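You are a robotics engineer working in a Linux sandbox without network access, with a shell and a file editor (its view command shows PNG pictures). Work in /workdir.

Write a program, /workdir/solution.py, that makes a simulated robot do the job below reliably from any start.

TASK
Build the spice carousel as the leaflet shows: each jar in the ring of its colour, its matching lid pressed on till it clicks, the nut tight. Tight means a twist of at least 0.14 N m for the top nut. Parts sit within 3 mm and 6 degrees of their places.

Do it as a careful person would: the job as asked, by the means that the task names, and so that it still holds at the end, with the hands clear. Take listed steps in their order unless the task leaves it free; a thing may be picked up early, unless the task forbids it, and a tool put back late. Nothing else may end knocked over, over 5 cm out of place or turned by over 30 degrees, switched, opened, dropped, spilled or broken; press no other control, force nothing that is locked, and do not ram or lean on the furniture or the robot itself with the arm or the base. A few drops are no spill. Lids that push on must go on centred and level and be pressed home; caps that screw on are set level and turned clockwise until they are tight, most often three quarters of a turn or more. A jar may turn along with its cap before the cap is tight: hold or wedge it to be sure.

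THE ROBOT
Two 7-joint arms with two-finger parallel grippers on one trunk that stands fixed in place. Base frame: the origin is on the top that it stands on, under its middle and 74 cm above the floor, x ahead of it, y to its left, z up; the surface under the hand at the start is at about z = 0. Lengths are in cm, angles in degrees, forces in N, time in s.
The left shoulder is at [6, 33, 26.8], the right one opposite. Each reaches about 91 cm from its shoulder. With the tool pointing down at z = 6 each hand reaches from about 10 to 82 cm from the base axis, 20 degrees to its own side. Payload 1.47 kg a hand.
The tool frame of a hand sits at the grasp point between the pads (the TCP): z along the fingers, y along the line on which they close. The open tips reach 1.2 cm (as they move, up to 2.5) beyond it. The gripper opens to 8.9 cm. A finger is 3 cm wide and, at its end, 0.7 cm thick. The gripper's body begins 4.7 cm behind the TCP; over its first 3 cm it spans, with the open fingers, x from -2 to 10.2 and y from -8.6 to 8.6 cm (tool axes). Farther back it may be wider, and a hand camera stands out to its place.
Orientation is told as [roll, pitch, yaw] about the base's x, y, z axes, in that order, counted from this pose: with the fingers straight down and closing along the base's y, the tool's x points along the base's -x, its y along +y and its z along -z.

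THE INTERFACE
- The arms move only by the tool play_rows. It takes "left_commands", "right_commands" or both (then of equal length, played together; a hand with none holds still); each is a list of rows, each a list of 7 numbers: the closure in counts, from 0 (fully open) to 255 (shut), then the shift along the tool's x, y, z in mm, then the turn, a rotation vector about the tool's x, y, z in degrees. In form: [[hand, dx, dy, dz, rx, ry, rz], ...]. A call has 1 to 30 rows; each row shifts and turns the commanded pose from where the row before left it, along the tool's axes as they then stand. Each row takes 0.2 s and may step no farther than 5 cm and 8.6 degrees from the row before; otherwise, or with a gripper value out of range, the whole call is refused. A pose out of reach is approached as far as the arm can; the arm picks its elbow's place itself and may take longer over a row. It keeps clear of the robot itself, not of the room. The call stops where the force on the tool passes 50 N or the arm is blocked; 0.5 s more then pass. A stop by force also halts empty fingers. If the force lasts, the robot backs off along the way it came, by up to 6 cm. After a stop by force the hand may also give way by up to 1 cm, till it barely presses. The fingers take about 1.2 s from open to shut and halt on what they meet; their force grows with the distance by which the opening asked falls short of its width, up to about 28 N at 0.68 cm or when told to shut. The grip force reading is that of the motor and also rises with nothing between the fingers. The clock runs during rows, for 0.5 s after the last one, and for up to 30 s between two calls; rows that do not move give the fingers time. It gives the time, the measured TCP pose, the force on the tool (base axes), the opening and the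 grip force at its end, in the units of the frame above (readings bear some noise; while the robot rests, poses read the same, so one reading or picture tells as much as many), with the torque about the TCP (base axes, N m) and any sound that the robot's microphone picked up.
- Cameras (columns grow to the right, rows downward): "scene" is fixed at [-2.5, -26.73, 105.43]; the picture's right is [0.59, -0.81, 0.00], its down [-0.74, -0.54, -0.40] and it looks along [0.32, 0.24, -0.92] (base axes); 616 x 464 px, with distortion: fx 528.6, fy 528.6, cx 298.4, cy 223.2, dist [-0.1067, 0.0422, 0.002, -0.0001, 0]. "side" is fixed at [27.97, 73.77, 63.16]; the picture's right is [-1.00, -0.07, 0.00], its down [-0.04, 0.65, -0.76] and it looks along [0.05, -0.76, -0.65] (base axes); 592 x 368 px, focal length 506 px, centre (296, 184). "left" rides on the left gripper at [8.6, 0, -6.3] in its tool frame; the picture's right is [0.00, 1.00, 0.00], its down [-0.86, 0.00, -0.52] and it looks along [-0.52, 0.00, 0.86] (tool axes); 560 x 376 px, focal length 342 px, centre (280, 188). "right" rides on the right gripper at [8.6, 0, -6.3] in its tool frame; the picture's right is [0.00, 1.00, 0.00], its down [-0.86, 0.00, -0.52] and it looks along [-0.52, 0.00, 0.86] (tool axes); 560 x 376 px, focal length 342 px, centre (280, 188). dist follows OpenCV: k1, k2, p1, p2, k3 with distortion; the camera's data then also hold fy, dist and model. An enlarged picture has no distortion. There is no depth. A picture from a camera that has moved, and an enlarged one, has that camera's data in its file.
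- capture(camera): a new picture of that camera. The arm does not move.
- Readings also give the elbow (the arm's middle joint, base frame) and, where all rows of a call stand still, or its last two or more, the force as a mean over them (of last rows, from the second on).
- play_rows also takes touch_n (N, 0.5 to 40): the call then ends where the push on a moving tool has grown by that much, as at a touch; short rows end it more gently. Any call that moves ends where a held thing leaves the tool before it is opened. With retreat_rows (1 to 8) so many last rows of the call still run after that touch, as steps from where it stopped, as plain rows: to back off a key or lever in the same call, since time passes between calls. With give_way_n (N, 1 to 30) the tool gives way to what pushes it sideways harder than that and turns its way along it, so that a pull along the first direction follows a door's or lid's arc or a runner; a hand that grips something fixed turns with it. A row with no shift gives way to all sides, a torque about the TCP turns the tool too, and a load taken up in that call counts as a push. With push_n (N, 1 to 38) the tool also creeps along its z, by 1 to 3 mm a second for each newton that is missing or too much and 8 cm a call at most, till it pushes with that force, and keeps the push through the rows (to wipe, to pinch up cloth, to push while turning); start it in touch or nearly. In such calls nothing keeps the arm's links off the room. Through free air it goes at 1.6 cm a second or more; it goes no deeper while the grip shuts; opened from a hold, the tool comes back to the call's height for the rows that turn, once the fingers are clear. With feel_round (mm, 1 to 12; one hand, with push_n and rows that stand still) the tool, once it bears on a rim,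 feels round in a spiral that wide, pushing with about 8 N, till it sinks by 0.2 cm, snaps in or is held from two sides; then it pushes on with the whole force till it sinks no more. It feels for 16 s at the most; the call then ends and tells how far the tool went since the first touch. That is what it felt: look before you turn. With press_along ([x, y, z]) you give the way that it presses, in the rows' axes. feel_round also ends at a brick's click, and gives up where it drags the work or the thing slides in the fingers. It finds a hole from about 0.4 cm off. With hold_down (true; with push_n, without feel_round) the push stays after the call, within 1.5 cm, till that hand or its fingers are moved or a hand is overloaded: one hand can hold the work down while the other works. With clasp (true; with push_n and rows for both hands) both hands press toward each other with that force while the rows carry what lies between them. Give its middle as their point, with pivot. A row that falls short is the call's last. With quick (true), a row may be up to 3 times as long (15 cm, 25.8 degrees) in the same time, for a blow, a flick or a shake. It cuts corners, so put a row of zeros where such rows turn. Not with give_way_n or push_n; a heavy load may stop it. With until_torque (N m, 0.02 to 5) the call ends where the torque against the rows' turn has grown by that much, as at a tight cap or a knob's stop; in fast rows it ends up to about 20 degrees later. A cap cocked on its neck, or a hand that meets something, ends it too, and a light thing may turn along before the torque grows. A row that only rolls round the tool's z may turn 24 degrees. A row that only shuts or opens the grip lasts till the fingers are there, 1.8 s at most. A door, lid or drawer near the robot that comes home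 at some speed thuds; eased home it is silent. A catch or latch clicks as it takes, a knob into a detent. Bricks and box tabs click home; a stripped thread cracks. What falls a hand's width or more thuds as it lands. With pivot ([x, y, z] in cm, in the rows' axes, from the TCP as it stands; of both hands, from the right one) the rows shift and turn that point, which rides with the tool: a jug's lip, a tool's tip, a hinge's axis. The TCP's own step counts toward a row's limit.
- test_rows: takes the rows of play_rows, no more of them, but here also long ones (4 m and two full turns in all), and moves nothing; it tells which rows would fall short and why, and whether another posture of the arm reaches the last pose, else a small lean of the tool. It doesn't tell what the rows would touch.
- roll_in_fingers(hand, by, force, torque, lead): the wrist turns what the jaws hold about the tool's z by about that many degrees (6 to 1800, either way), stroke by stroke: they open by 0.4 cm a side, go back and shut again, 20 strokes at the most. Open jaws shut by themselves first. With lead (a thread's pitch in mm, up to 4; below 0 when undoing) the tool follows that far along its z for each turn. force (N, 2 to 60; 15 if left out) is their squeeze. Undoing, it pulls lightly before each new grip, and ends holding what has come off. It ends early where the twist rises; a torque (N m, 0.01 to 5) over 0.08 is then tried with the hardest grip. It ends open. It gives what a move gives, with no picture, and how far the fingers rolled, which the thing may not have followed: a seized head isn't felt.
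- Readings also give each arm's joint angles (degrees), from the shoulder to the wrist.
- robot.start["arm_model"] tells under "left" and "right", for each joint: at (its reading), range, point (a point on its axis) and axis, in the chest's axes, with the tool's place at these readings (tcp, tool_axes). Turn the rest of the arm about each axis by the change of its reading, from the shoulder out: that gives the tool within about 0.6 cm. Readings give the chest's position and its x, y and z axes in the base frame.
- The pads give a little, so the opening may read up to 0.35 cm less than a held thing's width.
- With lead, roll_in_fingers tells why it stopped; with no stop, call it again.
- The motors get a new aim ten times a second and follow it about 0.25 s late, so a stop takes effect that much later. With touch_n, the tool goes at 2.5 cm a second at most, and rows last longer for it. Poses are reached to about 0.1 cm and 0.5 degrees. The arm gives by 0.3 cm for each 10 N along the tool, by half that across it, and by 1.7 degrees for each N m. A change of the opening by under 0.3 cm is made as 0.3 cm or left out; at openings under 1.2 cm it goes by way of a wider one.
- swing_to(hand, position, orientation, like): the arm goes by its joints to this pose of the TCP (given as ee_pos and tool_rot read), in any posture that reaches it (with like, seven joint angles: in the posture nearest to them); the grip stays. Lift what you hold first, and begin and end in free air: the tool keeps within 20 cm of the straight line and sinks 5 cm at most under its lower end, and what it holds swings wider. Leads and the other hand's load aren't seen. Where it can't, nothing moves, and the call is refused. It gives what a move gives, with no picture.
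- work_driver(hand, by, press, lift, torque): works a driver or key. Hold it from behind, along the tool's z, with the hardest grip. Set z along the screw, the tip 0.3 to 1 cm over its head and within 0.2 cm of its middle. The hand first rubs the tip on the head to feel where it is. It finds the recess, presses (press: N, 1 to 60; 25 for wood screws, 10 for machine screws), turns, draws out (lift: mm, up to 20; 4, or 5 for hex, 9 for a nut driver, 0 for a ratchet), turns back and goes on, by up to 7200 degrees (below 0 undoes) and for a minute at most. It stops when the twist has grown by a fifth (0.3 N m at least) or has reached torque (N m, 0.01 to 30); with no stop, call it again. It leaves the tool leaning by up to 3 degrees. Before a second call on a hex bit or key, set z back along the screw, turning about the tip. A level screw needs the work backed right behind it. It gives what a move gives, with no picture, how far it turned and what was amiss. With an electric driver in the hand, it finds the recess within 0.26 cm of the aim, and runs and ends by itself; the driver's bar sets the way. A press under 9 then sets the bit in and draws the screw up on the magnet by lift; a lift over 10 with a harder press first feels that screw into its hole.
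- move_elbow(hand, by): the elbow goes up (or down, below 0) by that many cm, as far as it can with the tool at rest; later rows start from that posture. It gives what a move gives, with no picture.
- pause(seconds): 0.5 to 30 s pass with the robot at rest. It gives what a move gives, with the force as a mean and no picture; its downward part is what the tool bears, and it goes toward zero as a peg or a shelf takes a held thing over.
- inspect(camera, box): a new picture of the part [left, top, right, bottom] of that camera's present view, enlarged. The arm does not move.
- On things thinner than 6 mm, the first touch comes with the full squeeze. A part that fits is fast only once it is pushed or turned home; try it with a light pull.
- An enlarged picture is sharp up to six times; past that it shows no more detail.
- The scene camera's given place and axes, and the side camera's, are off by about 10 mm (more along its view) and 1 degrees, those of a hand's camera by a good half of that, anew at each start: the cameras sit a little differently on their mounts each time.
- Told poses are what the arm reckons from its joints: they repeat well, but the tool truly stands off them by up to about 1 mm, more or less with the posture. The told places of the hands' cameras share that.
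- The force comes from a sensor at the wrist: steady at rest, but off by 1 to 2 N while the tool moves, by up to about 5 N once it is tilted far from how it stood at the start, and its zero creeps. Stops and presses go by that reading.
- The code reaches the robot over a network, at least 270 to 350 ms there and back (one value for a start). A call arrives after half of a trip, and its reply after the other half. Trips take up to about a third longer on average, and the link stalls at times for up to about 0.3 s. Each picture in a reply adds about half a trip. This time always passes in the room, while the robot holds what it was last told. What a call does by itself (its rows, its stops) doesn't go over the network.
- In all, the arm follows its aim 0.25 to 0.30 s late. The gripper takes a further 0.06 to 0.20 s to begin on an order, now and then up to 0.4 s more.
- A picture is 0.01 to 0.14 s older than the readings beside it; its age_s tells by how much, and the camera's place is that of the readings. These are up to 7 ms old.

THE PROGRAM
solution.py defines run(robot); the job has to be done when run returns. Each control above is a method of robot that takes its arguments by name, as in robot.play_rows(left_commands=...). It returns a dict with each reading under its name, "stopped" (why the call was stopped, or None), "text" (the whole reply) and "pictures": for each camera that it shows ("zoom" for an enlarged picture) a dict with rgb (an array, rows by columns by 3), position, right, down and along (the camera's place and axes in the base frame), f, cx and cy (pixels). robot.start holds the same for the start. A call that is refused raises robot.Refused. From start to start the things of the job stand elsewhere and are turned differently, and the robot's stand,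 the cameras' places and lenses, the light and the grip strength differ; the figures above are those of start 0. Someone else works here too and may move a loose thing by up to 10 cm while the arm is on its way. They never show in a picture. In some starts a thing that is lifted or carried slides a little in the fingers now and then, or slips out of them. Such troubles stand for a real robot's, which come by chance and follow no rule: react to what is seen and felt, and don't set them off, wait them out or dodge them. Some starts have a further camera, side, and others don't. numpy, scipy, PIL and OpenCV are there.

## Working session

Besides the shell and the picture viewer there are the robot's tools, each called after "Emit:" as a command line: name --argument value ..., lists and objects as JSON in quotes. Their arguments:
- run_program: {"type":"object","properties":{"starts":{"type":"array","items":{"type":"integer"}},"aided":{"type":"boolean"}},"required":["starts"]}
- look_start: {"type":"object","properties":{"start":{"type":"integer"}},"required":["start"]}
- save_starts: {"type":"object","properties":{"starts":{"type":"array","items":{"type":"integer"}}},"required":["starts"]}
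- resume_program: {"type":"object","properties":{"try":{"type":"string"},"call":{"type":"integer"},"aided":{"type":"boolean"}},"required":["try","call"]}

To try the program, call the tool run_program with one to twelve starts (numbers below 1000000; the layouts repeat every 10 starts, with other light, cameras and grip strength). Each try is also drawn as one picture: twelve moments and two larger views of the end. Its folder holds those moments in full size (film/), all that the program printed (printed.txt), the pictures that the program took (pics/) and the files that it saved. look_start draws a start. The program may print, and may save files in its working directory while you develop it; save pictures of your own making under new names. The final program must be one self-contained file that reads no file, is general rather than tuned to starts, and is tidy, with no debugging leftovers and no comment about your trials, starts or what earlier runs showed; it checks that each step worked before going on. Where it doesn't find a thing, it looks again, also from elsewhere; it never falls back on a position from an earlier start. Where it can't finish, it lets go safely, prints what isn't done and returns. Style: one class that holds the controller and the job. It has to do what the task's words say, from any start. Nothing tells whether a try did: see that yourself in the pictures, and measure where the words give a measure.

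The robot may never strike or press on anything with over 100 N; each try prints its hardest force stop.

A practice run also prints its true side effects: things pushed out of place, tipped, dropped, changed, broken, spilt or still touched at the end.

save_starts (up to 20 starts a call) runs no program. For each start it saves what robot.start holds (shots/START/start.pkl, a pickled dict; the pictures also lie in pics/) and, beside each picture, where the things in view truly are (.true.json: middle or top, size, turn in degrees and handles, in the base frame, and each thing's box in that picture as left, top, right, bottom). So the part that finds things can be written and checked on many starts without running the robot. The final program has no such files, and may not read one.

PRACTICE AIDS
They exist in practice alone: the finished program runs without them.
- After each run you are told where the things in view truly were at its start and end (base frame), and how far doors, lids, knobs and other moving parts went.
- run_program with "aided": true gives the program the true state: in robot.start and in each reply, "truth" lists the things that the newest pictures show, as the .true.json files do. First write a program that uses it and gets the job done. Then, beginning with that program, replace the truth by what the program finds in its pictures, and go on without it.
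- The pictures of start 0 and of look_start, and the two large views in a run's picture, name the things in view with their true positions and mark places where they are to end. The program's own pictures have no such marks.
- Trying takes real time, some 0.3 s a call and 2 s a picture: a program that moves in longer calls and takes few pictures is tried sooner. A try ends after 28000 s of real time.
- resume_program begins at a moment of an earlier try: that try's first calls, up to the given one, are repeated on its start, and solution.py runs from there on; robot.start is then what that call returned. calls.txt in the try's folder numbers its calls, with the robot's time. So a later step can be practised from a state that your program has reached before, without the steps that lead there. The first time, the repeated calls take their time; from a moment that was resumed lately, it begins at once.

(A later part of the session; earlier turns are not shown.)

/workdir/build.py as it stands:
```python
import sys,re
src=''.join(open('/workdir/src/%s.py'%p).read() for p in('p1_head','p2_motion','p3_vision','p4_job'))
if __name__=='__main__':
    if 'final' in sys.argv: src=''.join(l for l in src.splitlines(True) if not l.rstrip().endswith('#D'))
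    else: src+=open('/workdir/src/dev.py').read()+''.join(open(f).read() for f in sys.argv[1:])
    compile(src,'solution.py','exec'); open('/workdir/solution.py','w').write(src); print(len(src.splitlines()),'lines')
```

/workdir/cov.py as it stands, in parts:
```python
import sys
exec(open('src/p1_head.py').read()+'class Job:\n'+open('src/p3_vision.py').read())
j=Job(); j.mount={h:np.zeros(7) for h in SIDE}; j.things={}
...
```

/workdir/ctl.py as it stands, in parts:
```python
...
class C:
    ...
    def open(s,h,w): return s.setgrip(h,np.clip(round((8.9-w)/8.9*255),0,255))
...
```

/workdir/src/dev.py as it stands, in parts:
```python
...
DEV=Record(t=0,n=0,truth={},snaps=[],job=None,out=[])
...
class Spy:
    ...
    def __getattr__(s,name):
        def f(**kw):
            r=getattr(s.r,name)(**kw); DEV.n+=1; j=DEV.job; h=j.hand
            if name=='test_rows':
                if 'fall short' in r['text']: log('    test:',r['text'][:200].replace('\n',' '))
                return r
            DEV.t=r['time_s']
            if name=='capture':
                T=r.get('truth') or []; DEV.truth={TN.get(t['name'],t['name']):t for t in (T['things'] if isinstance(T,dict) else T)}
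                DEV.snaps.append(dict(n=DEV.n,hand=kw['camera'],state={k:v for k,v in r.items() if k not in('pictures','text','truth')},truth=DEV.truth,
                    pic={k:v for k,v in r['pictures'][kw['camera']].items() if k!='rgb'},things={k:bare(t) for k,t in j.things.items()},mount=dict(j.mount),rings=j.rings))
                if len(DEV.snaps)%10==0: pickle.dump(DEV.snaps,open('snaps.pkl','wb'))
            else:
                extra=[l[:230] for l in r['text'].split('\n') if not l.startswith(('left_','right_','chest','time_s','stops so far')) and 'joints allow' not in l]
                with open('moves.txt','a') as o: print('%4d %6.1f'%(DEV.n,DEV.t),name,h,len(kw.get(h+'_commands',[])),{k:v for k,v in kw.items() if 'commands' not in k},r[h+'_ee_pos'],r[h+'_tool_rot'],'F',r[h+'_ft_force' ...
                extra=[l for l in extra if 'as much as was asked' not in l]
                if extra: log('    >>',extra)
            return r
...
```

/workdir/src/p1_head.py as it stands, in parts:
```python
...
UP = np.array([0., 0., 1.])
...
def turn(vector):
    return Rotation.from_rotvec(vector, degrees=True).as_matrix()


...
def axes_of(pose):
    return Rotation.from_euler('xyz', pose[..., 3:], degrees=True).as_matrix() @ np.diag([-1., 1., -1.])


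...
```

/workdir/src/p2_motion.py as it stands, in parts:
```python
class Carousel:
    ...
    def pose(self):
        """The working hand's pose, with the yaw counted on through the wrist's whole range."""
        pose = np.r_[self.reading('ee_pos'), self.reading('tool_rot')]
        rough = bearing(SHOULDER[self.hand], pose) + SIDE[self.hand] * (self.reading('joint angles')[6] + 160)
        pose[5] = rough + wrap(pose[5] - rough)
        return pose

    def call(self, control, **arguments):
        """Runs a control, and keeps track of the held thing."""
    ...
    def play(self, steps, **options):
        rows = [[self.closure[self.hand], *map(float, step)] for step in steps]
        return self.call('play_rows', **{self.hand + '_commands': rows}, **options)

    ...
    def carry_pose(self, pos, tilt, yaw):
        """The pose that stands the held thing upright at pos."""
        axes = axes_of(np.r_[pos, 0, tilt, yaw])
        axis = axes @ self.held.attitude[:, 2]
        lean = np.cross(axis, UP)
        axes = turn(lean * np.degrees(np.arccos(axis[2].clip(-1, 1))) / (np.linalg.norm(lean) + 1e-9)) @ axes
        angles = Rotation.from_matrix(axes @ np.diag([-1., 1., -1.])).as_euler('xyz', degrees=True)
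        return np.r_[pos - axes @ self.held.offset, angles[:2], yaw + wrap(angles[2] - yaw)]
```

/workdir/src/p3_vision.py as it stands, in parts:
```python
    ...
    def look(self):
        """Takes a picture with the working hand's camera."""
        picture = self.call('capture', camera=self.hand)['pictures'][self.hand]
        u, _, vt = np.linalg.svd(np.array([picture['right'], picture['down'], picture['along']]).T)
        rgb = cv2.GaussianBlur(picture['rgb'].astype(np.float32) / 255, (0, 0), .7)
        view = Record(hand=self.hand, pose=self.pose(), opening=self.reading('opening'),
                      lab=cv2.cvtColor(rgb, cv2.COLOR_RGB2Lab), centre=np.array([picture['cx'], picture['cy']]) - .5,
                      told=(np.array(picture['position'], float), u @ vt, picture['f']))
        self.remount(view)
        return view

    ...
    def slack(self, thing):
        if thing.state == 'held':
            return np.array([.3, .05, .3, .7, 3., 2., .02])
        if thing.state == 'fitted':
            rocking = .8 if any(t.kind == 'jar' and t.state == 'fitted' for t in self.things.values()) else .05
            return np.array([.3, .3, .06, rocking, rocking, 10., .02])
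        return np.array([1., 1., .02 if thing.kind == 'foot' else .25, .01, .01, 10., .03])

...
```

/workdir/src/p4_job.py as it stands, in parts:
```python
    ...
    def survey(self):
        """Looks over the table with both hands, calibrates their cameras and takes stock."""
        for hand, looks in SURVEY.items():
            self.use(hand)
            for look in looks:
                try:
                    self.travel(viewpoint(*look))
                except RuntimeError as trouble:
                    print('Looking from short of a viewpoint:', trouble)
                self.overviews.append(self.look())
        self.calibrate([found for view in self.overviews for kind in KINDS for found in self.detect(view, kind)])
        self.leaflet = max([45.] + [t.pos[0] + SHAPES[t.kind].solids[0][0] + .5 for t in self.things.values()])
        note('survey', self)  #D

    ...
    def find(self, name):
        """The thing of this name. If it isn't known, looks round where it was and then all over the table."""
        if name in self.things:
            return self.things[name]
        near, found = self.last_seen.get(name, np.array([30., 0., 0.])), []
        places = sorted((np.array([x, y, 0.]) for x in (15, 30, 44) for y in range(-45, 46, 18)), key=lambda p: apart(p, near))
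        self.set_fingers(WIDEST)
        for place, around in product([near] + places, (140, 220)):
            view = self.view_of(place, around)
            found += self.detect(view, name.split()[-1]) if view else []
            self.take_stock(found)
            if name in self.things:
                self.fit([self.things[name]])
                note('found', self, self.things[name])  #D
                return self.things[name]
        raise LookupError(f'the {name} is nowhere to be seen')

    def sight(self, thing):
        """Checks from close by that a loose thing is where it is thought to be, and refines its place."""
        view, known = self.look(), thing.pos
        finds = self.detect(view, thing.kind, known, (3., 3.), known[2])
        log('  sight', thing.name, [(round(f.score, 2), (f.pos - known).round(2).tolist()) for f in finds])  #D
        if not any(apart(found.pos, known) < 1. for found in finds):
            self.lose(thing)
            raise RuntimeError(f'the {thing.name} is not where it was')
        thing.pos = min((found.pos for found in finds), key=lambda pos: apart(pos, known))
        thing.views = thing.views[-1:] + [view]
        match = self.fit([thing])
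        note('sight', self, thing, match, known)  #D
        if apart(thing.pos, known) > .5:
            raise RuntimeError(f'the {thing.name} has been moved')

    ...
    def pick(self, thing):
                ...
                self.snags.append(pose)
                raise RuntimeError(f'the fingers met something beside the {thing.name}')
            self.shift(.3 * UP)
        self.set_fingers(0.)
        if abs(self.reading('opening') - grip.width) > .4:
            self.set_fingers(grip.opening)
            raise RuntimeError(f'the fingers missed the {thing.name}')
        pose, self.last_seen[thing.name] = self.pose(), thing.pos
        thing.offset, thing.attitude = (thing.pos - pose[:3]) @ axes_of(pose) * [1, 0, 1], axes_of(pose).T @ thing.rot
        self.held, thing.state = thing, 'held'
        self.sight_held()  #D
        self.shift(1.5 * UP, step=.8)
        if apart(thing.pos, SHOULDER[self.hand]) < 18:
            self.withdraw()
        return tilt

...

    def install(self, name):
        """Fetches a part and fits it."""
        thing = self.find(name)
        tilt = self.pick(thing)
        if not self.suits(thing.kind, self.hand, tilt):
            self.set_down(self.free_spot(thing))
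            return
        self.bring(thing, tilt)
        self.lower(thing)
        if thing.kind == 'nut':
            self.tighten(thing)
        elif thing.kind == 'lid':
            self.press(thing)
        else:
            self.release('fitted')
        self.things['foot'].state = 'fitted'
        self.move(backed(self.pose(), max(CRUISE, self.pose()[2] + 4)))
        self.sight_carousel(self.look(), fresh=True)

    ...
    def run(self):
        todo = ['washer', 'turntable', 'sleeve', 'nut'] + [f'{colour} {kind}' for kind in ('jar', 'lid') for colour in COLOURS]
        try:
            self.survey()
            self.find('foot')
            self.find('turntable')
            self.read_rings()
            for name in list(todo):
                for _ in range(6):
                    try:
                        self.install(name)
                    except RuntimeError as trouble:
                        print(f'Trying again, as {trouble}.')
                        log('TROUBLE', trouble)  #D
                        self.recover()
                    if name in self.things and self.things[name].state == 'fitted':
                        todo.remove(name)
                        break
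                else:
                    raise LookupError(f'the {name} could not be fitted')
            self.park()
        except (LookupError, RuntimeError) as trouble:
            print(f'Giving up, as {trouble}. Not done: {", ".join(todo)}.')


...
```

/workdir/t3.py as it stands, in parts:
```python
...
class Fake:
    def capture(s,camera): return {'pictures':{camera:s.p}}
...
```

Emit:
run_program --starts '[0,2,13]' --aided true

```text
start 0: the program ran to its end; ended at 6 s after 3 calls; force stops 0; side effects: none; picture: runs/014_start0/film.png
truly, at the start (base frame, cm): carousel foot middle [39.9, -11.7, 8.4], turned -7.0 degrees; thrust washer middle [24.8, -33.3, 0.9], turned 152.0 degrees; spice turntable middle [41.4, -38.0, 2.4], turned -90.0 degrees; bamboo sleeve middle [16.9, -37.0, 4.2], turned 164.0 degrees; cayenne jar middle [42.0, 15.4, 4.4], turned 90.0 degrees; mace jar middle [33.8, 14.7, 4.4], turned -90.0 degrees; turmeric jar middle [49.5, 5.5, 4.4], turned -97.0 degrees; thyme jar middle [9.4, 23.6, 4.0], turned -93.0 degrees; poppy jar middle [34.8, 7.9, 4.4], turned 1.0 degrees; sumac jar middle [49.9, 11.7, 4.4], turned 83.0 degrees; nigella jar middle [13.3, 4.9, 4.0], turned -7.0 degrees; sesame jar middle [33.8, 0.4, 4.0], turned 113.0 degrees; top nut middle [25.4, -45.5, 2.2], turned -90.0 degrees; red jar lid middle [33.8, 22.3, 1.2], turned -90.0 degrees; orange jar lid middle [49.0, 29.9, 1.2], turned -90.0 degrees; yellow jar lid middle [41.4, 22.3, 1.2], turned -90.0 degrees
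truly, at the end (base frame, cm): carousel foot middle [39.9, -11.7, 8.4], turned -7.0 degrees; thrust washer middle [24.8, -33.3, 0.9], turned 152.0 degrees; spice turntable middle [41.4, -38.0, 2.4], turned -90.0 degrees; bamboo sleeve middle [16.9, -37.0, 4.2], turned 164.0 degrees; cayenne jar middle [42.0, 15.4, 4.4], turned 90.0 degrees; mace jar middle [33.8, 14.7, 4.4], turned -90.0 degrees; turmeric jar middle [49.5, 5.5, 4.4], turned -97.0 degrees; thyme jar middle [9.4, 23.6, 4.0], turned -93.0 degrees; poppy jar middle [34.8, 7.9, 4.4], turned 1.0 degrees; sumac jar middle [49.9, 11.7, 4.4], turned 83.0 degrees; nigella jar middle [13.3, 4.9, 4.0], turned -7.0 degrees; sesame jar middle [33.8, 0.4, 4.0], turned 113.0 degrees; top nut middle [25.4, -45.5, 2.2], turned -90.0 degrees; red jar lid middle [33.8, 22.3, 1.2], turned -90.0 degrees; orange jar lid middle [49.0, 29.9, 1.2], turned -90.0 degrees; yellow jar lid middle [41.4, 22.3, 1.2], turned -90.0 degrees
Giving up, as 'time_s'. Not done: washer, turntable, sleeve, nut, red jar, orange jar, yellow jar, green jar, blue jar, purple jar, black jar, white jar, red lid, orange lid, yellow lid, green lid, blue lid, purple lid, black lid, white lid.

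start 2: the program ran to its end; ended at 6 s after 3 calls; force stops 0; side effects: none; picture: runs/014_start2/film.png
truly, at the start (base frame, cm): carousel foot middle [36.2, -11.8, 8.4], turned 98.0 degrees; thrust washer middle [18.3, -32.5, 0.9], turned -96.0 degrees; spice turntable middle [32.9, -42.3, 2.4], turned -96.0 degrees; bamboo sleeve middle [17.0, -40.6, 4.6], turned -96.0 degrees; cayenne jar middle [36.4, 7.1, 4.4], turned -90.0 degrees; mace jar middle [28.8, 14.7, 4.4], turned -90.0 degrees; turmeric jar middle [42.8, 0.3, 4.0], turned 64.0 degrees; thyme jar middle [12.8, 9.2, 4.0], turned 36.0 degrees; poppy jar middle [28.8, 7.1, 4.4], turned -90.0 degrees; sumac jar middle [44.0, 14.7, 4.4], turned -90.0 degrees; nigella jar middle [21.4, 10.6, 4.4], turned -19.0 degrees; sesame jar middle [37.1, 13.6, 4.4], turned 125.0 degrees; top nut middle [16.2, -48.0, 2.2], turned -96.0 degrees; red jar lid middle [28.8, 22.3, 1.2], turned -90.0 degrees; orange jar lid middle [44.0, 29.9, 1.2], turned -90.0 degrees; yellow jar lid middle [35.3, 22.9, 1.2], turned -157.0 degrees
truly, at the end (base frame, cm): carousel foot middle [36.2, -11.8, 8.4], turned 98.0 degrees; thrust washer middle [18.3, -32.5, 0.9], turned -96.0 degrees; spice turntable middle [32.9, -42.3, 2.4], turned -96.0 degrees; bamboo sleeve middle [17.0, -40.6, 4.6], turned -96.0 degrees; cayenne jar middle [36.4, 7.1, 4.4], turned -90.0 degrees; mace jar middle [28.8, 14.7, 4.4], turned -90.0 degrees; turmeric jar middle [42.8, 0.3, 4.0], turned 64.0 degrees; thyme jar middle [12.8, 9.2, 4.0], turned 36.0 degrees; poppy jar middle [28.8, 7.1, 4.4], turned -90.0 degrees; sumac jar middle [44.0, 14.7, 4.4], turned -90.0 degrees; nigella jar middle [21.4, 10.6, 4.4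], turned -19.0 degrees; sesame jar middle [37.1, 13.6, 4.4], turned 125.0 degrees; top nut middle [16.2, -48.0, 2.2], turned -96.0 degrees; red jar lid middle [28.8, 22.3, 1.2], turned -90.0 degrees; orange jar lid middle [44.0, 29.9, 1.2], turned -90.0 degrees; yellow jar lid middle [35.3, 22.9, 1.2], turned -157.0 degrees
Giving up, as 'time_s'. Not done: washer, turntable, sleeve, nut, red jar, orange jar, yellow jar, green jar, blue jar, purple jar, black jar, white jar, red lid, orange lid, yellow lid, green lid, blue lid, purple lid, black lid, white lid.

start 13: the program ran to its end; ended at 15 s after 4 calls; force stops 0; side effects: none; picture: runs/014_start13/film.png
truly, at the start (base frame, cm): carousel foot middle [39.1, -1.8, 8.4], turned -59.0 degrees; thrust washer middle [23.4, -30.8, 0.9], turned -164.0 degrees; spice turntable middle [40.0, -32.8, 2.4], turned -92.0 degrees; bamboo sleeve middle [13.8, -21.0, 4.2], turned -137.0 degrees; cayenne jar middle [41.4, 17.1, 4.4], turned -90.0 degrees; mace jar middle [33.8, 24.7, 4.4], turned -90.0 degrees; turmeric jar middle [50.1, 17.8, 4.4], turned 171.0 degrees; thyme jar middle [25.9, 19.6, 4.4], turned 120.0 degrees; poppy jar middle [33.8, 17.1, 4.4], turned -90.0 degrees; sumac jar middle [49.0, 24.7, 4.4], turned -90.0 degrees; nigella jar middle [16.0, 17.9, 4.0], turned 111.0 degrees; sesame jar middle [42.8, 25.2, 4.4], turned -75.0 degrees; top nut middle [23.7, -39.6, 2.2], turned -92.0 degrees; red jar lid middle [33.8, 32.3, 1.2], turned -90.0 degrees; orange jar lid middle [49.0, 39.9, 1.2], turned -90.0 degrees; yellow jar lid middle [41.4, 32.3, 1.2], turned -90.0 degrees
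truly, at the end (base frame, cm): carousel foot middle [39.1, -1.8, 8.4], turned -59.0 degrees; thrust washer middle [23.4, -30.8, 0.9], turned -164.0 degrees; spice turntable middle [40.0, -32.8, 2.4], turned -92.0 degrees; bamboo sleeve middle [13.8, -21.0, 4.2], turned -137.0 degrees; cayenne jar middle [41.4, 17.1, 4.4], turned -90.0 degrees; mace jar middle [33.8, 24.7, 4.4], turned -90.0 degrees; turmeric jar middle [50.1, 17.8, 4.4], turned 171.0 degrees; thyme jar middle [25.9, 19.6, 4.4], turned 120.0 degrees; poppy jar middle [33.8, 17.1, 4.4], turned -90.0 degrees; sumac jar middle [49.0, 24.7, 4.4], turned -90.0 degrees; nigella jar middle [16.0, 17.9, 4.0], turned 111.0 degrees; sesame jar middle [42.8, 25.2, 4.4], turned -75.0 degrees; top nut middle [23.7, -39.6, 2.2], turned -92.0 degrees; red jar lid middle [33.8, 32.3, 1.2], turned -90.0 degrees; orange jar lid middle [49.0, 39.9, 1.2], turned -90.0 degrees; yellow jar lid middle [41.4, 32.3, 1.2], turned -90.0 degrees
Giving up, as 'time_s'. Not done: washer, turntable, sleeve, nut, red jar, orange jar, yellow jar, green jar, blue jar, purple jar, black jar, white jar, red lid, orange lid, yellow lid, green lid, blue lid, purple lid, black lid, white lid.
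```

```bash
cd /workdir && python3 - <<'E'
p='src/p3_vision.py'; s=open(p).read()
s=s.replace("picture = self.call('capture', camera=self.hand)['pictures'][self.hand]","picture = self.robot.capture(camera=self.hand)['pictures'][self.hand]")
open(p,'w').write(s)
p='src/dev.py'; s=open(p).read()
s=s.replace("DEV.t=r['time_s']","DEV.t=r.get('time_s',DEV.t)").replace("state={k:v for k,v in r.items() if k not in","state={k:v for k,v in j.state.items() if k not in")
open(p,'w').write(s)
p='src/p4_job.py'; s=open(p).read()
s=s.replace("raise LookupError","raise RuntimeError").replace("except (LookupError, RuntimeError) as","except RuntimeError as")
s=s.replace("""                for _ in range(6):
                    try:
                        self.install(name)""","""                for _ in range(6):
                    thing = self.find(name)
                    try:
                        self.install(thing)""")
s=s.replace('''    def install(self, name):
        """Fetches a part and fits it."""
        thing = self.find(name)
''','''    def install(self, thing):
        """Fetches a part and fits it."""
''')
s=s.replace("if name in self.things and self.things[name].state == 'fitted':","if thing.state == 'fitted':")
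open(p,'w').write(s)
E
python3 build.py; cat runs/014_start13/log.txt; cut -c1-250 runs/014_start13/moves.txt
```

```text
1047 lines
   4   14.2 END real 15
   1    3.8 play_rows right 15 {} [29.99, -55.05, 29.94] [-0.3, 0.1, -120.0] F [-0.3, -0.3, 0.0] T [0.04, -0.04, 0.0] op 8.88 0.0 J [-17, -32, -20, 133, -11, 78, -92] []
   2   10.7 play_rows left 30 {} [34.12, 32.47, 34.24] [-0.2, 14.1, 119.4] F [0.0, 0.0, -0.1] T [-0.01, 0.0, 0.0] op 8.88 0.1 J [1, -45, -7, 137, 8, 81, -66] []
   3   14.2 play_rows left 13 {} [29.16, 27.22, 36.31] [0.4, 20.0, 14.9] F [0.1, -0.1, 0.0] T [0.01, 0.02, -0.01] op 8.88 0.0 J [35, -32, -20, 121, 0, 107, -146] []
```

Emit:
run_program --starts '[2]' --aided true

```text
start 2: the program ran to its end; ended at 97 s after 46 calls; force stops 1, the hardest at 50 N; side effects: sc washer is still touched; sc foot is still touched; picture: runs/015_start2/film.png
truly, at the start (base frame, cm): carousel foot middle [36.2, -11.8, 8.4], turned 98.0 degrees; thrust washer middle [18.3, -32.5, 0.9], turned -96.0 degrees; spice turntable middle [32.9, -42.3, 2.4], turned -96.0 degrees; bamboo sleeve middle [17.0, -40.6, 4.6], turned -96.0 degrees; cayenne jar middle [36.4, 7.1, 4.4], turned -90.0 degrees; mace jar middle [28.8, 14.7, 4.4], turned -90.0 degrees; turmeric jar middle [42.8, 0.3, 4.0], turned 64.0 degrees; thyme jar middle [12.8, 9.2, 4.0], turned 36.0 degrees; poppy jar middle [28.8, 7.1, 4.4], turned -90.0 degrees; sumac jar middle [44.0, 14.7, 4.4], turned -90.0 degrees; nigella jar middle [21.4, 10.6, 4.4], turned -19.0 degrees; sesame jar middle [37.1, 13.6, 4.4], turned 125.0 degrees; top nut middle [16.2, -48.0, 2.2], turned -96.0 degrees; red jar lid middle [28.8, 22.3, 1.2], turned -90.0 degrees; orange jar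 lid middle [44.0, 29.9, 1.2], turned -90.0 degrees; yellow jar lid middle [35.3, 22.9, 1.2], turned -157.0 degrees
truly, at the end (base frame, cm): carousel foot middle [31.9, -13.5, 9.3], turned 91.0 degrees; thrust washer middle [29.2, -22.5, 24.9], turned -75.0 degrees; spice turntable middle [32.9, -42.3, 2.4], turned -96.0 degrees; bamboo sleeve middle [17.0, -40.6, 4.6], turned -96.0 degrees; cayenne jar middle [36.4, 7.1, 4.4], turned -90.0 degrees; mace jar middle [28.8, 14.7, 4.4], turned -90.0 degrees; turmeric jar middle [29.0, -4.9, 4.0], turned 63.0 degrees; thyme jar middle [12.8, 9.2, 4.0], turned 36.0 degrees; poppy jar middle [28.8, 7.1, 4.4], turned -90.0 degrees; sumac jar middle [44.0, 14.7, 4.4], turned -90.0 degrees; nigella jar middle [21.4, 10.6, 4.4], turned -19.0 degrees; sesame jar middle [37.1, 13.6, 4.4], turned 125.0 degrees; top nut middle [16.2, -48.0, 2.2], turned -96.0 degrees; red jar lid middle [28.8, 22.3, 1.2], turned -90.0 degrees; orange jar lid middle [44.0, 29.9, 1.2], turned -90.0 degrees; yellow jar lid middle [35.3, 22.9, 1.2], turned -157.0 degrees
Trying again, as stopped in row 7 (right hand): the arm was blocked (hand on something outside); the commanded pose is now the measured one.
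Giving up, as stopped in row 6 (right hand): the force on the tool passed its limit at 50 N (the readings are from after the stop); the commanded pose is now the measured one. Not done: washer, turntable, sleeve, nut, red jar, orange jar, yellow jar, green jar, blue jar, purple jar, black jar, white jar, red lid, orange lid, yellow lid, green lid, blue lid, purple lid, black lid, white lid.
```

```bash
cd /workdir && cut -c1-220 runs/015_start2/log.txt; tail -14 runs/015_start2/moves.txt | cut -c1-260
```

```text
  30   52.7 survey 20 [-0.21  0.08 -0.97 -0.28 -0.65 -0.23 -0.  ] [ 0.19  0.33  0.7  -0.01  0.33  0.12  0.  ] leaflet 47.0
  30   52.7     turntable [ 32.85 -42.32   0.52] 5 err [-0.05, -0.02, 0.12] tilt 0
  30   52.7     foot [ 36.14 -11.75   0.04] 7 err [-0.06, 0.05, -0.01] tilt 0
  30   52.7     black jar [21.59 10.62  0.35] 8 err [0.19, 0.02, -0.03] tilt 0
  30   52.7     blue jar [29.01  7.13  0.35] 8 err [0.21, 0.03, -0.03] tilt 0
  30   52.7     orange jar [28.99 14.74  0.36] 7 err [0.19, 0.04, -0.01] tilt 0
  30   52.7     red jar [36.6   7.13  0.36] 6 err [0.2, 0.03, -0.01] tilt 0
  30   52.7     white jar [37.3  13.65  0.36] 6 err [0.2, 0.05, -0.01] tilt 0
  30   52.7     yellow jar [43.01  0.31 -0.02] 5 err [0.21, 0.01, 0.01] tilt 0
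  30   52.7     green jar [12.98  9.19 -0.1 ] 4 err [0.18, -0.01, -0.08] tilt 0
  30   52.7     nut [ 16.12 -48.08   0.47] 4 err [-0.08, -0.08, 0.02] tilt 0
  30   52.7     sleeve [ 16.91 -40.63   0.47] 3 err [-0.09, -0.03, 0.1] tilt 0
  30   52.7     washer [ 18.25 -32.46   0.53] 6 err [-0.05, 0.04, 0.13] tilt 0
  30   52.7     yellow lid [35.49 22.96  0.41] 7 err [0.19, 0.06, 0.01] tilt 0
  30   52.7     red lid [28.98 22.36  0.4 ] 7 err [0.18, 0.06, 0.0] tilt 0
  30   52.7     green lid [21.36 29.95  0.42] 7 
  30   52.7     orange lid [44.19 30.    0.39] 6 err [0.19, 0.1, -0.01] tilt 0
  30   52.7     blue lid [44.2  22.38  0.37] 6 
  30   52.7     white lid [28.96 29.99  0.42] 6 
  30   52.7     black lid [36.58 30.    0.39] 5 
  30   52.7     purple lid [ 3.71 18.57 -0.08] 4 
  31   52.7 PICK washer right -34.0 -162 [ 18.25 -32.46   0.53]
  34   69.1   sight washer [(np.float32(0.8), [0.18, -0.01, 0.0])]
  34   69.1   sight washer m 0.98 [ 18.17 -32.57   0.43] d [-0.07 -0.11 -0.1 ] lean [-0.0, -0.0] yaw 27.0 sw -0.01 err [-0.13, -0.07, 0.03] tilt 0
  36   71.1   sight washer [(np.float32(0.78), [0.11, 0.1, 0.0])]
  36   71.1   sight washer m 0.75 [ 18.21 -32.54   0.49] d [0.03 0.04 0.07] lean [-0.0, -0.0] yaw 27.0 sw -0.02 err [-0.09, -0.04, 0.09] tilt 0
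  39   79.3   held washer m 0.81 off [-0.55 -0.12 -2.63] d [-1.73 -0.12 -5.13] lean [-0.8, -1.2] sw 0.00 op 5.35 err [-0.26, -0.11, 0.19] tilt 0
  42   83.6 BRING washer -34.0 -145 [ 36.14 -11.75   1.8 ]
  44   94.1     >> ['the right wrist leant on something, up to 54 N', 'hardest press of base, trunk or arm so far: 52 N', 'stopped in row 7 (right hand): the arm was blocked (hand on something outside); the commanded pos
  44   94.1 TROUBLE stopped in row 7 (right hand): the arm was blocked (hand on something outside); the commanded pose is now the measured one
  46   96.6     >> ['the right wrist leant on something, up to 11 N', 'hardest press of base, trunk or arm so far: 52 N', 'stopped in row 6 (right hand): the force on the tool passed its limit at 50 N (the readings are f
  46   96.6 END real 198
  23   40.4 play_rows right 8 {} [28.61, -35.99, 31.52] [0.0, 10.1, -180.0] F [0.3, 0.2, 0.7] T [-0.03, 0.06, 0.0] op 8.88 0.1 J [4, -61, -7, 149, -6, 82, 0] []
  25   44.6 play_rows right 10 {} [32.94, -35.42, 33.96] [0.2, 14.9, 100.0] F [-0.2, -0.4, 0.2] T [0.07, -0.02, 0.01] op 8.88 0.1 J [-25, -47, 21, 136, 1, 84, 70] []
  27   48.6 play_rows right 13 {} [46.28, -36.52, 22.09] [0.0, 0.0, -169.9] F [0.1, -0.1, 0.4] T [0.02, 0.01, 0.0] op 8.88 0.0 J [-5, -12, 0, 131, 0, 61, -15] []
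  29   52.7 play_rows right 10 {} [37.16, -5.15, 23.37] [0.0, 4.9, -90.2] F [0.3, -0.2, 0.6] T [0.02, 0.05, 0.01] op 8.88 0.1 J [23, -13, 16, 130, 8, 60, -55] []
  32   66.1 play_rows right 1 {} [37.15, -5.14, 23.37] [0.0, 4.9, -90.2] F [0.4, -0.1, 0.5] T [0.01, 0.05, 0.01] op 6.41 0.1 J [23, -13, 16, 130, 8, 60, -55] []
  33   69.1 play_rows right 11 {} [31.05, -28.3, 22.55] [-0.2, -34.1, -162.4] F [0.0, -0.5, -0.6] T [0.05, 0.05, -0.03] op 6.41 0.0 J [3, -12, 9, 130, -1, 96, -6] []
  35   71.1 play_rows right 3 {} [24.67, -30.61, 12.46] [0.3, -33.9, -162.5] F [-0.1, -0.5, -0.8] T [0.06, 0.03, -0.04] op 6.41 0.2 J [3, -16, 8, 152, -2, 78, -6] []
  37   77.1 play_rows right 23 {'touch_n': 4} [18.57, -32.39, 3.2] [-0.3, -34.1, -162.2] F [0.2, -0.6, -0.7] T [0.07, 0.06, -0.04] op 6.41 0.1 J [2, -11, 8, 168, -3, 56, -5] []
  38   79.3 play_rows right 1 {} [18.6, -32.38, 3.22] [-0.3, -34.0, -162.6] F [0.1, -0.6, -0.2] T [0.08, 0.05, -0.04] op 5.35 27.6 J [2, -11, 8, 168, -3, 56, -5] []
  40   81.1 play_rows right 2 {} [18.64, -32.44, 4.72] [-0.3, -33.9, -162.6] F [-0.4, -0.7, -1.3] T [0.08, 0.0, -0.03] op 5.35 27.6 J [2, -15, 8, 168, -3, 61, -6] []
  41   83.6 play_rows right 8 {} [30.14, -28.83, 22.58] [0.0, -34.2, -162.5] F [-0.2, -0.7, -1.2] T [0.07, 0.01, -0.03] op 5.35 27.0 J [4, -14, 8, 132, -2, 96, -6] []
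  43   90.9 play_rows right 30 {} [33.45, -18.98, 22.4] [-106.1, -14.2, -45.3] F [-1.5, -0.6, -1.9] T [-0.13, 0.19, 0.11] op 5.35 26.8 J [20, 53, 18, 82, -11, 153, -68] []
  44   94.1 play_rows right 20 {} [34.92, -17.5, 23.49] [-122.4, -14.3, -27.2] F [3.9, -3.2, 0.8] T [-0.16, -0.21, -0.16] op 5.35 27.4 J [68, 64, -33, 87, -31, 147, -124] ['the right wrist leant on something, up to 54 N', 'hardest press of base, trunk or arm s
  46   96.6 play_rows right 18 {} [30.84, -21.33, 23.72] [-133.5, -12.8, -14.0] F [3.7, 0.4, 0.3] T [0.1, -0.24, -0.19] op 5.35 27.3 J [76, 58, -30, 109, -34, 140, -116] ['the right wrist leant on something, up to 11 N', 'hardest press of base, trunk or arm so
```

View /workdir/runs/015_start2/film.png

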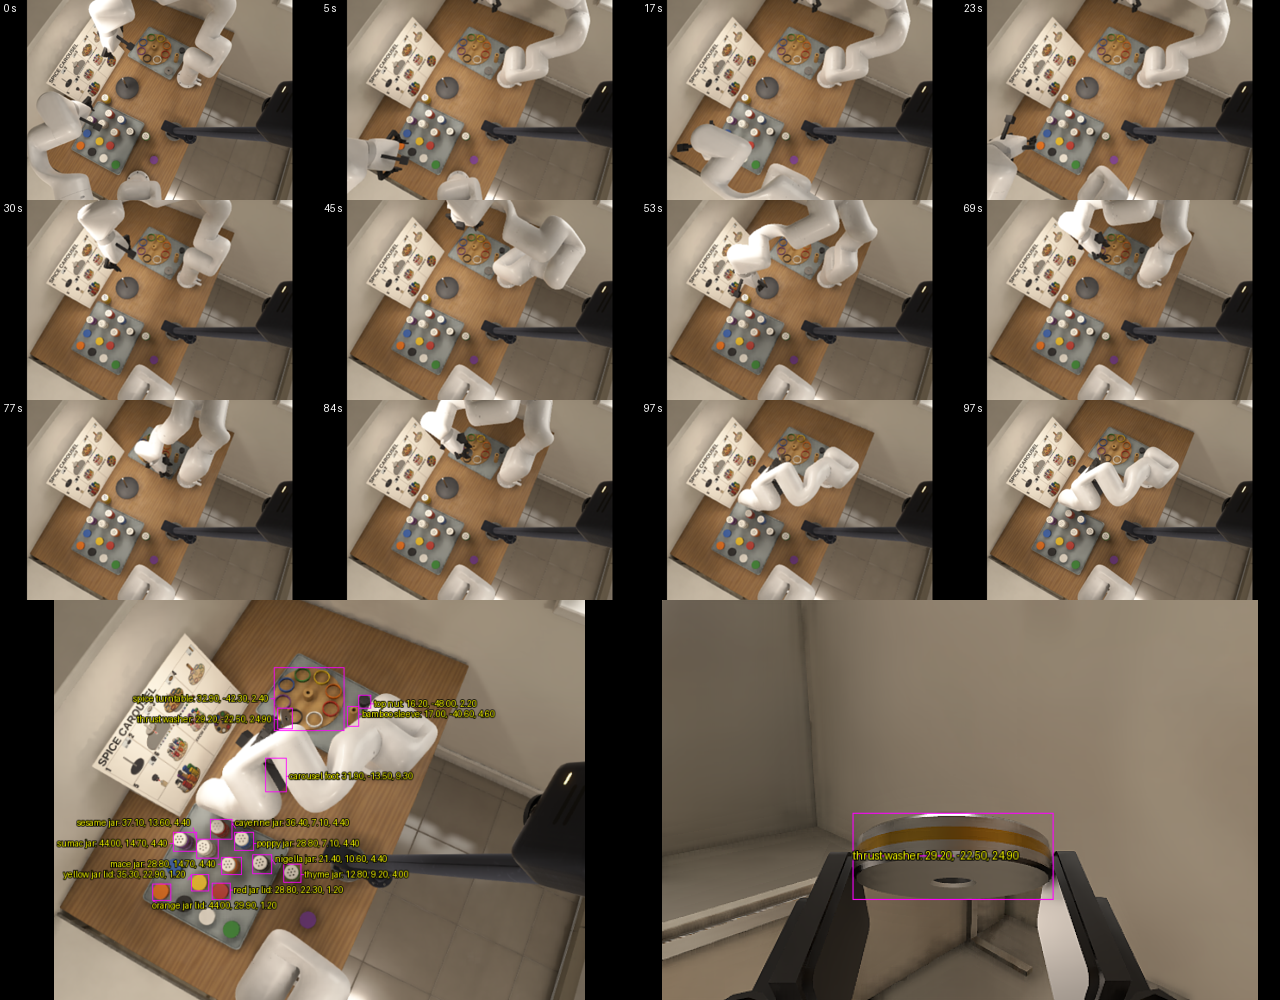

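```bash
cd /workdir && python3 - <<'E'
p='src/p4_job.py'; s=open(p).read()
s=s.replace("""        thing.offset, thing.attitude = (thing.pos - pose[:3]) @ axes_of(pose) * [1, 0, 1], axes_of(pose).T @ thing.rot
        self.held, thing.state = thing, 'held'
""","""        self.held, thing.state, thing.frame = thing, 'held', axes_of(pose)
        thing.offset, thing.attitude = (thing.pos - pose[:3]) @ thing.frame * [1, 0, 1], thing.frame.T @ thing.rot
        self.play(np.zeros((1,6)))  #D
""")
open(p,'w').write(s)
p='src/p2_motion.py'; s=open(p).read()
s=s.replace("""        lean = np.cross(axis, UP)
        axes = turn(lean * np.degrees(np.arccos(axis[2].clip(-1, 1))) / (np.linalg.norm(lean) + 1e-9)) @ axes
""","""        axes = turn(np.degrees(np.cross(axis, UP)).clip(-20, 20)) @ axes
""")
open(p,'w').write(s)
E
python3 build.py
```

```text
1047 lines
```

Emit:
run_program --starts '[0,2,13]' --aided true

```text
start 0: the program ran to its end; ended at 399 s after 246 calls; force stops 0; side effects: none; picture: runs/016_start0/film.png
truly, at the start (base frame, cm): carousel foot middle [39.9, -11.7, 8.4], turned -7.0 degrees; thrust washer middle [24.8, -33.3, 0.9], turned 152.0 degrees; spice turntable middle [41.4, -38.0, 2.4], turned -90.0 degrees; bamboo sleeve middle [16.9, -37.0, 4.2], turned 164.0 degrees; cayenne jar middle [42.0, 15.4, 4.4], turned 90.0 degrees; mace jar middle [33.8, 14.7, 4.4], turned -90.0 degrees; turmeric jar middle [49.5, 5.5, 4.4], turned -97.0 degrees; thyme jar middle [9.4, 23.6, 4.0], turned -93.0 degrees; poppy jar middle [34.8, 7.9, 4.4], turned 1.0 degrees; sumac jar middle [49.9, 11.7, 4.4], turned 83.0 degrees; nigella jar middle [13.3, 4.9, 4.0], turned -7.0 degrees; sesame jar middle [33.8, 0.4, 4.0], turned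 113.0 degrees; top nut middle [25.4, -45.5, 2.2], turned -90.0 degrees; red jar lid middle [33.8, 22.3, 1.2], turned -90.0 degrees; orange jar lid middle [49.0, 29.9, 1.2], turned -90.0 degrees; yellow jar lid middle [41.4, 22.3, 1.2], turned -90.0 degrees
truly, at the end (base frame, cm): carousel foot middle [39.9, -11.7, 8.4], turned -7.0 degrees; thrust washer middle [39.9, -11.7, 2.3], turned 142.0 degrees; spice turntable middle [39.9, -11.8, 4.8], turned -90.0 degrees; bamboo sleeve middle [39.8, -11.7, 11.0], turned 167.0 degrees; cayenne jar middle [42.0, 15.4, 4.4], turned 90.0 degrees; mace jar middle [33.8, 14.7, 4.4], turned -90.0 degrees; turmeric jar middle [49.5, 5.5, 4.4], turned -97.0 degrees; thyme jar middle [9.4, 23.6, 4.0], turned -93.0 degrees; poppy jar middle [34.8, 7.9, 4.4], turned 1.0 degrees; sumac jar middle [49.9, 11.7, 4.4], turned 83.0 degrees; nigella jar middle [13.3, 4.9, 4.0], turned -7.0 degrees; sesame jar middle [33.8, 0.4, 4.0], turned 113.0 degrees; top nut middle [25.4, -45.5, 2.2], turned -90.0 degrees; red jar lid middle [33.8, 22.3, 1.2], turned -90.0 degrees; orange jar lid middle [49.0, 29.9, 1.2], turned -90.0 degrees; yellow jar lid middle [41.4, 22.3, 1.2], turned -90.0 degrees
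Trying again, as the fingers met something beside the washer.
Trying again, as the washer would not go into its place.
Trying again, as the washer is not where it was.
Trying again, as the washer would not go into its place.
Trying again, as the washer is not where it was.
Trying again, as the nut has been moved.
Trying again, as the nut has been moved.
Trying again, as the nut has been moved.
Trying again, as the nut has been moved.
Trying again, as the nut has been moved.
Trying again, as the nut has been moved.
Giving up, as the nut could not be fitted. Not done: nut, red jar, orange jar, yellow jar, green jar, blue jar, purple jar, black jar, white jar, red lid, orange lid, yellow lid, green lid, blue lid, purple lid, black lid, white lid.

start 2: the program ran to its end; ended at 1207 s after 619 calls; force stops 0; side effects: none; picture: runs/016_start2/film.png
truly, at the start (base frame, cm): carousel foot middle [36.2, -11.8, 8.4], turned 98.0 degrees; thrust washer middle [18.3, -32.5, 0.9], turned -96.0 degrees; spice turntable middle [32.9, -42.3, 2.4], turned -96.0 degrees; bamboo sleeve middle [17.0, -40.6, 4.6], turned -96.0 degrees; cayenne jar middle [36.4, 7.1, 4.4], turned -90.0 degrees; mace jar middle [28.8, 14.7, 4.4], turned -90.0 degrees; turmeric jar middle [42.8, 0.3, 4.0], turned 64.0 degrees; thyme jar middle [12.8, 9.2, 4.0], turned 36.0 degrees; poppy jar middle [28.8, 7.1, 4.4], turned -90.0 degrees; sumac jar middle [44.0, 14.7, 4.4], turned -90.0 degrees; nigella jar middle [21.4, 10.6, 4.4], turned -19.0 degrees; sesame jar middle [37.1, 13.6, 4.4], turned 125.0 degrees; top nut middle [16.2, -48.0, 2.2], turned -96.0 degrees; red jar lid middle [28.8, 22.3, 1.2], turned -90.0 degrees; orange jar lid middle [44.0, 29.9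, 1.2], turned -90.0 degrees; yellow jar lid middle [35.3, 22.9, 1.2], turned -157.0 degrees
truly, at the end (base frame, cm): carousel foot middle [36.1, -11.9, 8.4], turned 98.0 degrees; spice turntable middle [36.1, -11.9, 4.8], turned -89.0 degrees; bamboo sleeve middle [36.1, -11.9, 11.0], turned -94.0 degrees; cayenne jar middle [27.8, -12.0, 7.6], turned -80.0 degrees; mace jar middle [30.3, -17.8, 7.6], turned -59.0 degrees; turmeric jar middle [36.2, -20.2, 7.6], turned 121.0 degrees; thyme jar middle [42.1, -17.6, 7.6], turned 83.0 degrees; poppy jar middle [44.5, -11.7, 7.6], turned -39.0 degrees; sumac jar middle [41.9, -5.9, 7.6], turned -123.0 degrees; nigella jar middle [36.0, -3.6, 7.6], turned 8.0 degrees; sesame jar middle [30.2, -6.0, 7.6], turned -151.0 degrees; top nut middle [36.1, -11.9, 17.1], turned -89.0 degrees; red jar lid middle [27.8, -12.0, 11.4], turned -114.0 degrees; orange jar lid middle [30.3, -17.8, 11.4], turned -3.0 degrees; yellow jar lid middle [36.2, -20.2, 11.4], turned -110.0 degrees; green jar lid middle [42.1, -17.6, 11.4], turned -88.0 degrees
Trying again, as the orange jar would not go into its place.
Trying again, as the orange lid would not go into its place.
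Trying again, as the blue lid would not go into its place.
Trying again, as there is no room or reach for the lid.
Trying again, as there is no room or reach for the lid.
Trying again, as there is no room or reach for the lid.
Trying again, as there is no room or reach for the lid.
Trying again, as there is no room or reach for the lid.
Trying again, as there is no room or reach for the lid.
Giving up, as the purple lid could not be fitted. Not done: purple lid, black lid, white lid.

start 13: the program ran to its end; ended at 295 s after 207 calls; force stops 0; side effects: none; picture: runs/016_start13/film.png
truly, at the start (base frame, cm): carousel foot middle [39.1, -1.8, 8.4], turned -59.0 degrees; thrust washer middle [23.4, -30.8, 0.9], turned -164.0 degrees; spice turntable middle [40.0, -32.8, 2.4], turned -92.0 degrees; bamboo sleeve middle [13.8, -21.0, 4.2], turned -137.0 degrees; cayenne jar middle [41.4, 17.1, 4.4], turned -90.0 degrees; mace jar middle [33.8, 24.7, 4.4], turned -90.0 degrees; turmeric jar middle [50.1, 17.8, 4.4], turned 171.0 degrees; thyme jar middle [25.9, 19.6, 4.4], turned 120.0 degrees; poppy jar middle [33.8, 17.1, 4.4], turned -90.0 degrees; sumac jar middle [49.0, 24.7, 4.4], turned -90.0 degrees; nigella jar middle [16.0, 17.9, 4.0], turned 111.0 degrees; sesame jar middle [42.8, 25.2, 4.4], turned -75.0 degrees; top nut middle [23.7, -39.6, 2.2], turned -92.0 degrees; red jar lid middle [33.8, 32.3, 1.2], turned -90.0 degrees; orange jar lid middle [49.0, 39.9, 1.2], turned -90.0 degrees; yellow jar lid middle [41.4, 32.3, 1.2], turned -90.0 degrees
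truly, at the end (base frame, cm): carousel foot middle [39.1, -1.8, 8.4], turned -59.0 degrees; thrust washer middle [39.2, -1.7, 2.3], turned 149.0 degrees; spice turntable middle [39.1, -1.7, 4.8], turned -92.0 degrees; bamboo sleeve middle [39.2, -1.8, 11.0], turned -135.0 degrees; cayenne jar middle [41.4, 17.1, 4.4], turned -90.0 degrees; mace jar middle [33.8, 24.7, 4.4], turned -90.0 degrees; turmeric jar middle [50.1, 17.8, 4.4], turned 171.0 degrees; thyme jar middle [25.9, 19.6, 4.4], turned 120.0 degrees; poppy jar middle [33.8, 17.1, 4.4], turned -90.0 degrees; sumac jar middle [49.0, 24.7, 4.4], turned -90.0 degrees; nigella jar middle [16.0, 17.9, 4.0], turned 111.0 degrees; sesame jar middle [42.8, 25.2, 4.4], turned -75.0 degrees; top nut middle [17.0, -28.3, 1.6], turned -28.0 degrees; red jar lid middle [33.8, 32.3, 1.2], turned -90.0 degrees; orange jar lid middle [49.0, 39.9, 1.2], turned -90.0 degrees; yellow jar lid middle [41.4, 32.3, 1.2], turned -90.0 degrees
Trying again, as the washer slipped out of the fingers.
Trying again, as the turntable is not where it was.
Trying again, as the nut is not where it was.
Trying again, as there is no room or reach for the nut.
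Trying again, as there is no room or reach for the nut.
Trying again, as there is no room or reach for the nut.
Trying again, as there is no room or reach for the nut.
Trying again, as there is no room or reach for the nut.
Giving up, as the nut could not be fitted. Not done: nut, red jar, orange jar, yellow jar, green jar, blue jar, purple jar, black jar, white jar, red lid, orange lid, yellow lid, green lid, blue lid, purple lid, black lid, white lid.
```

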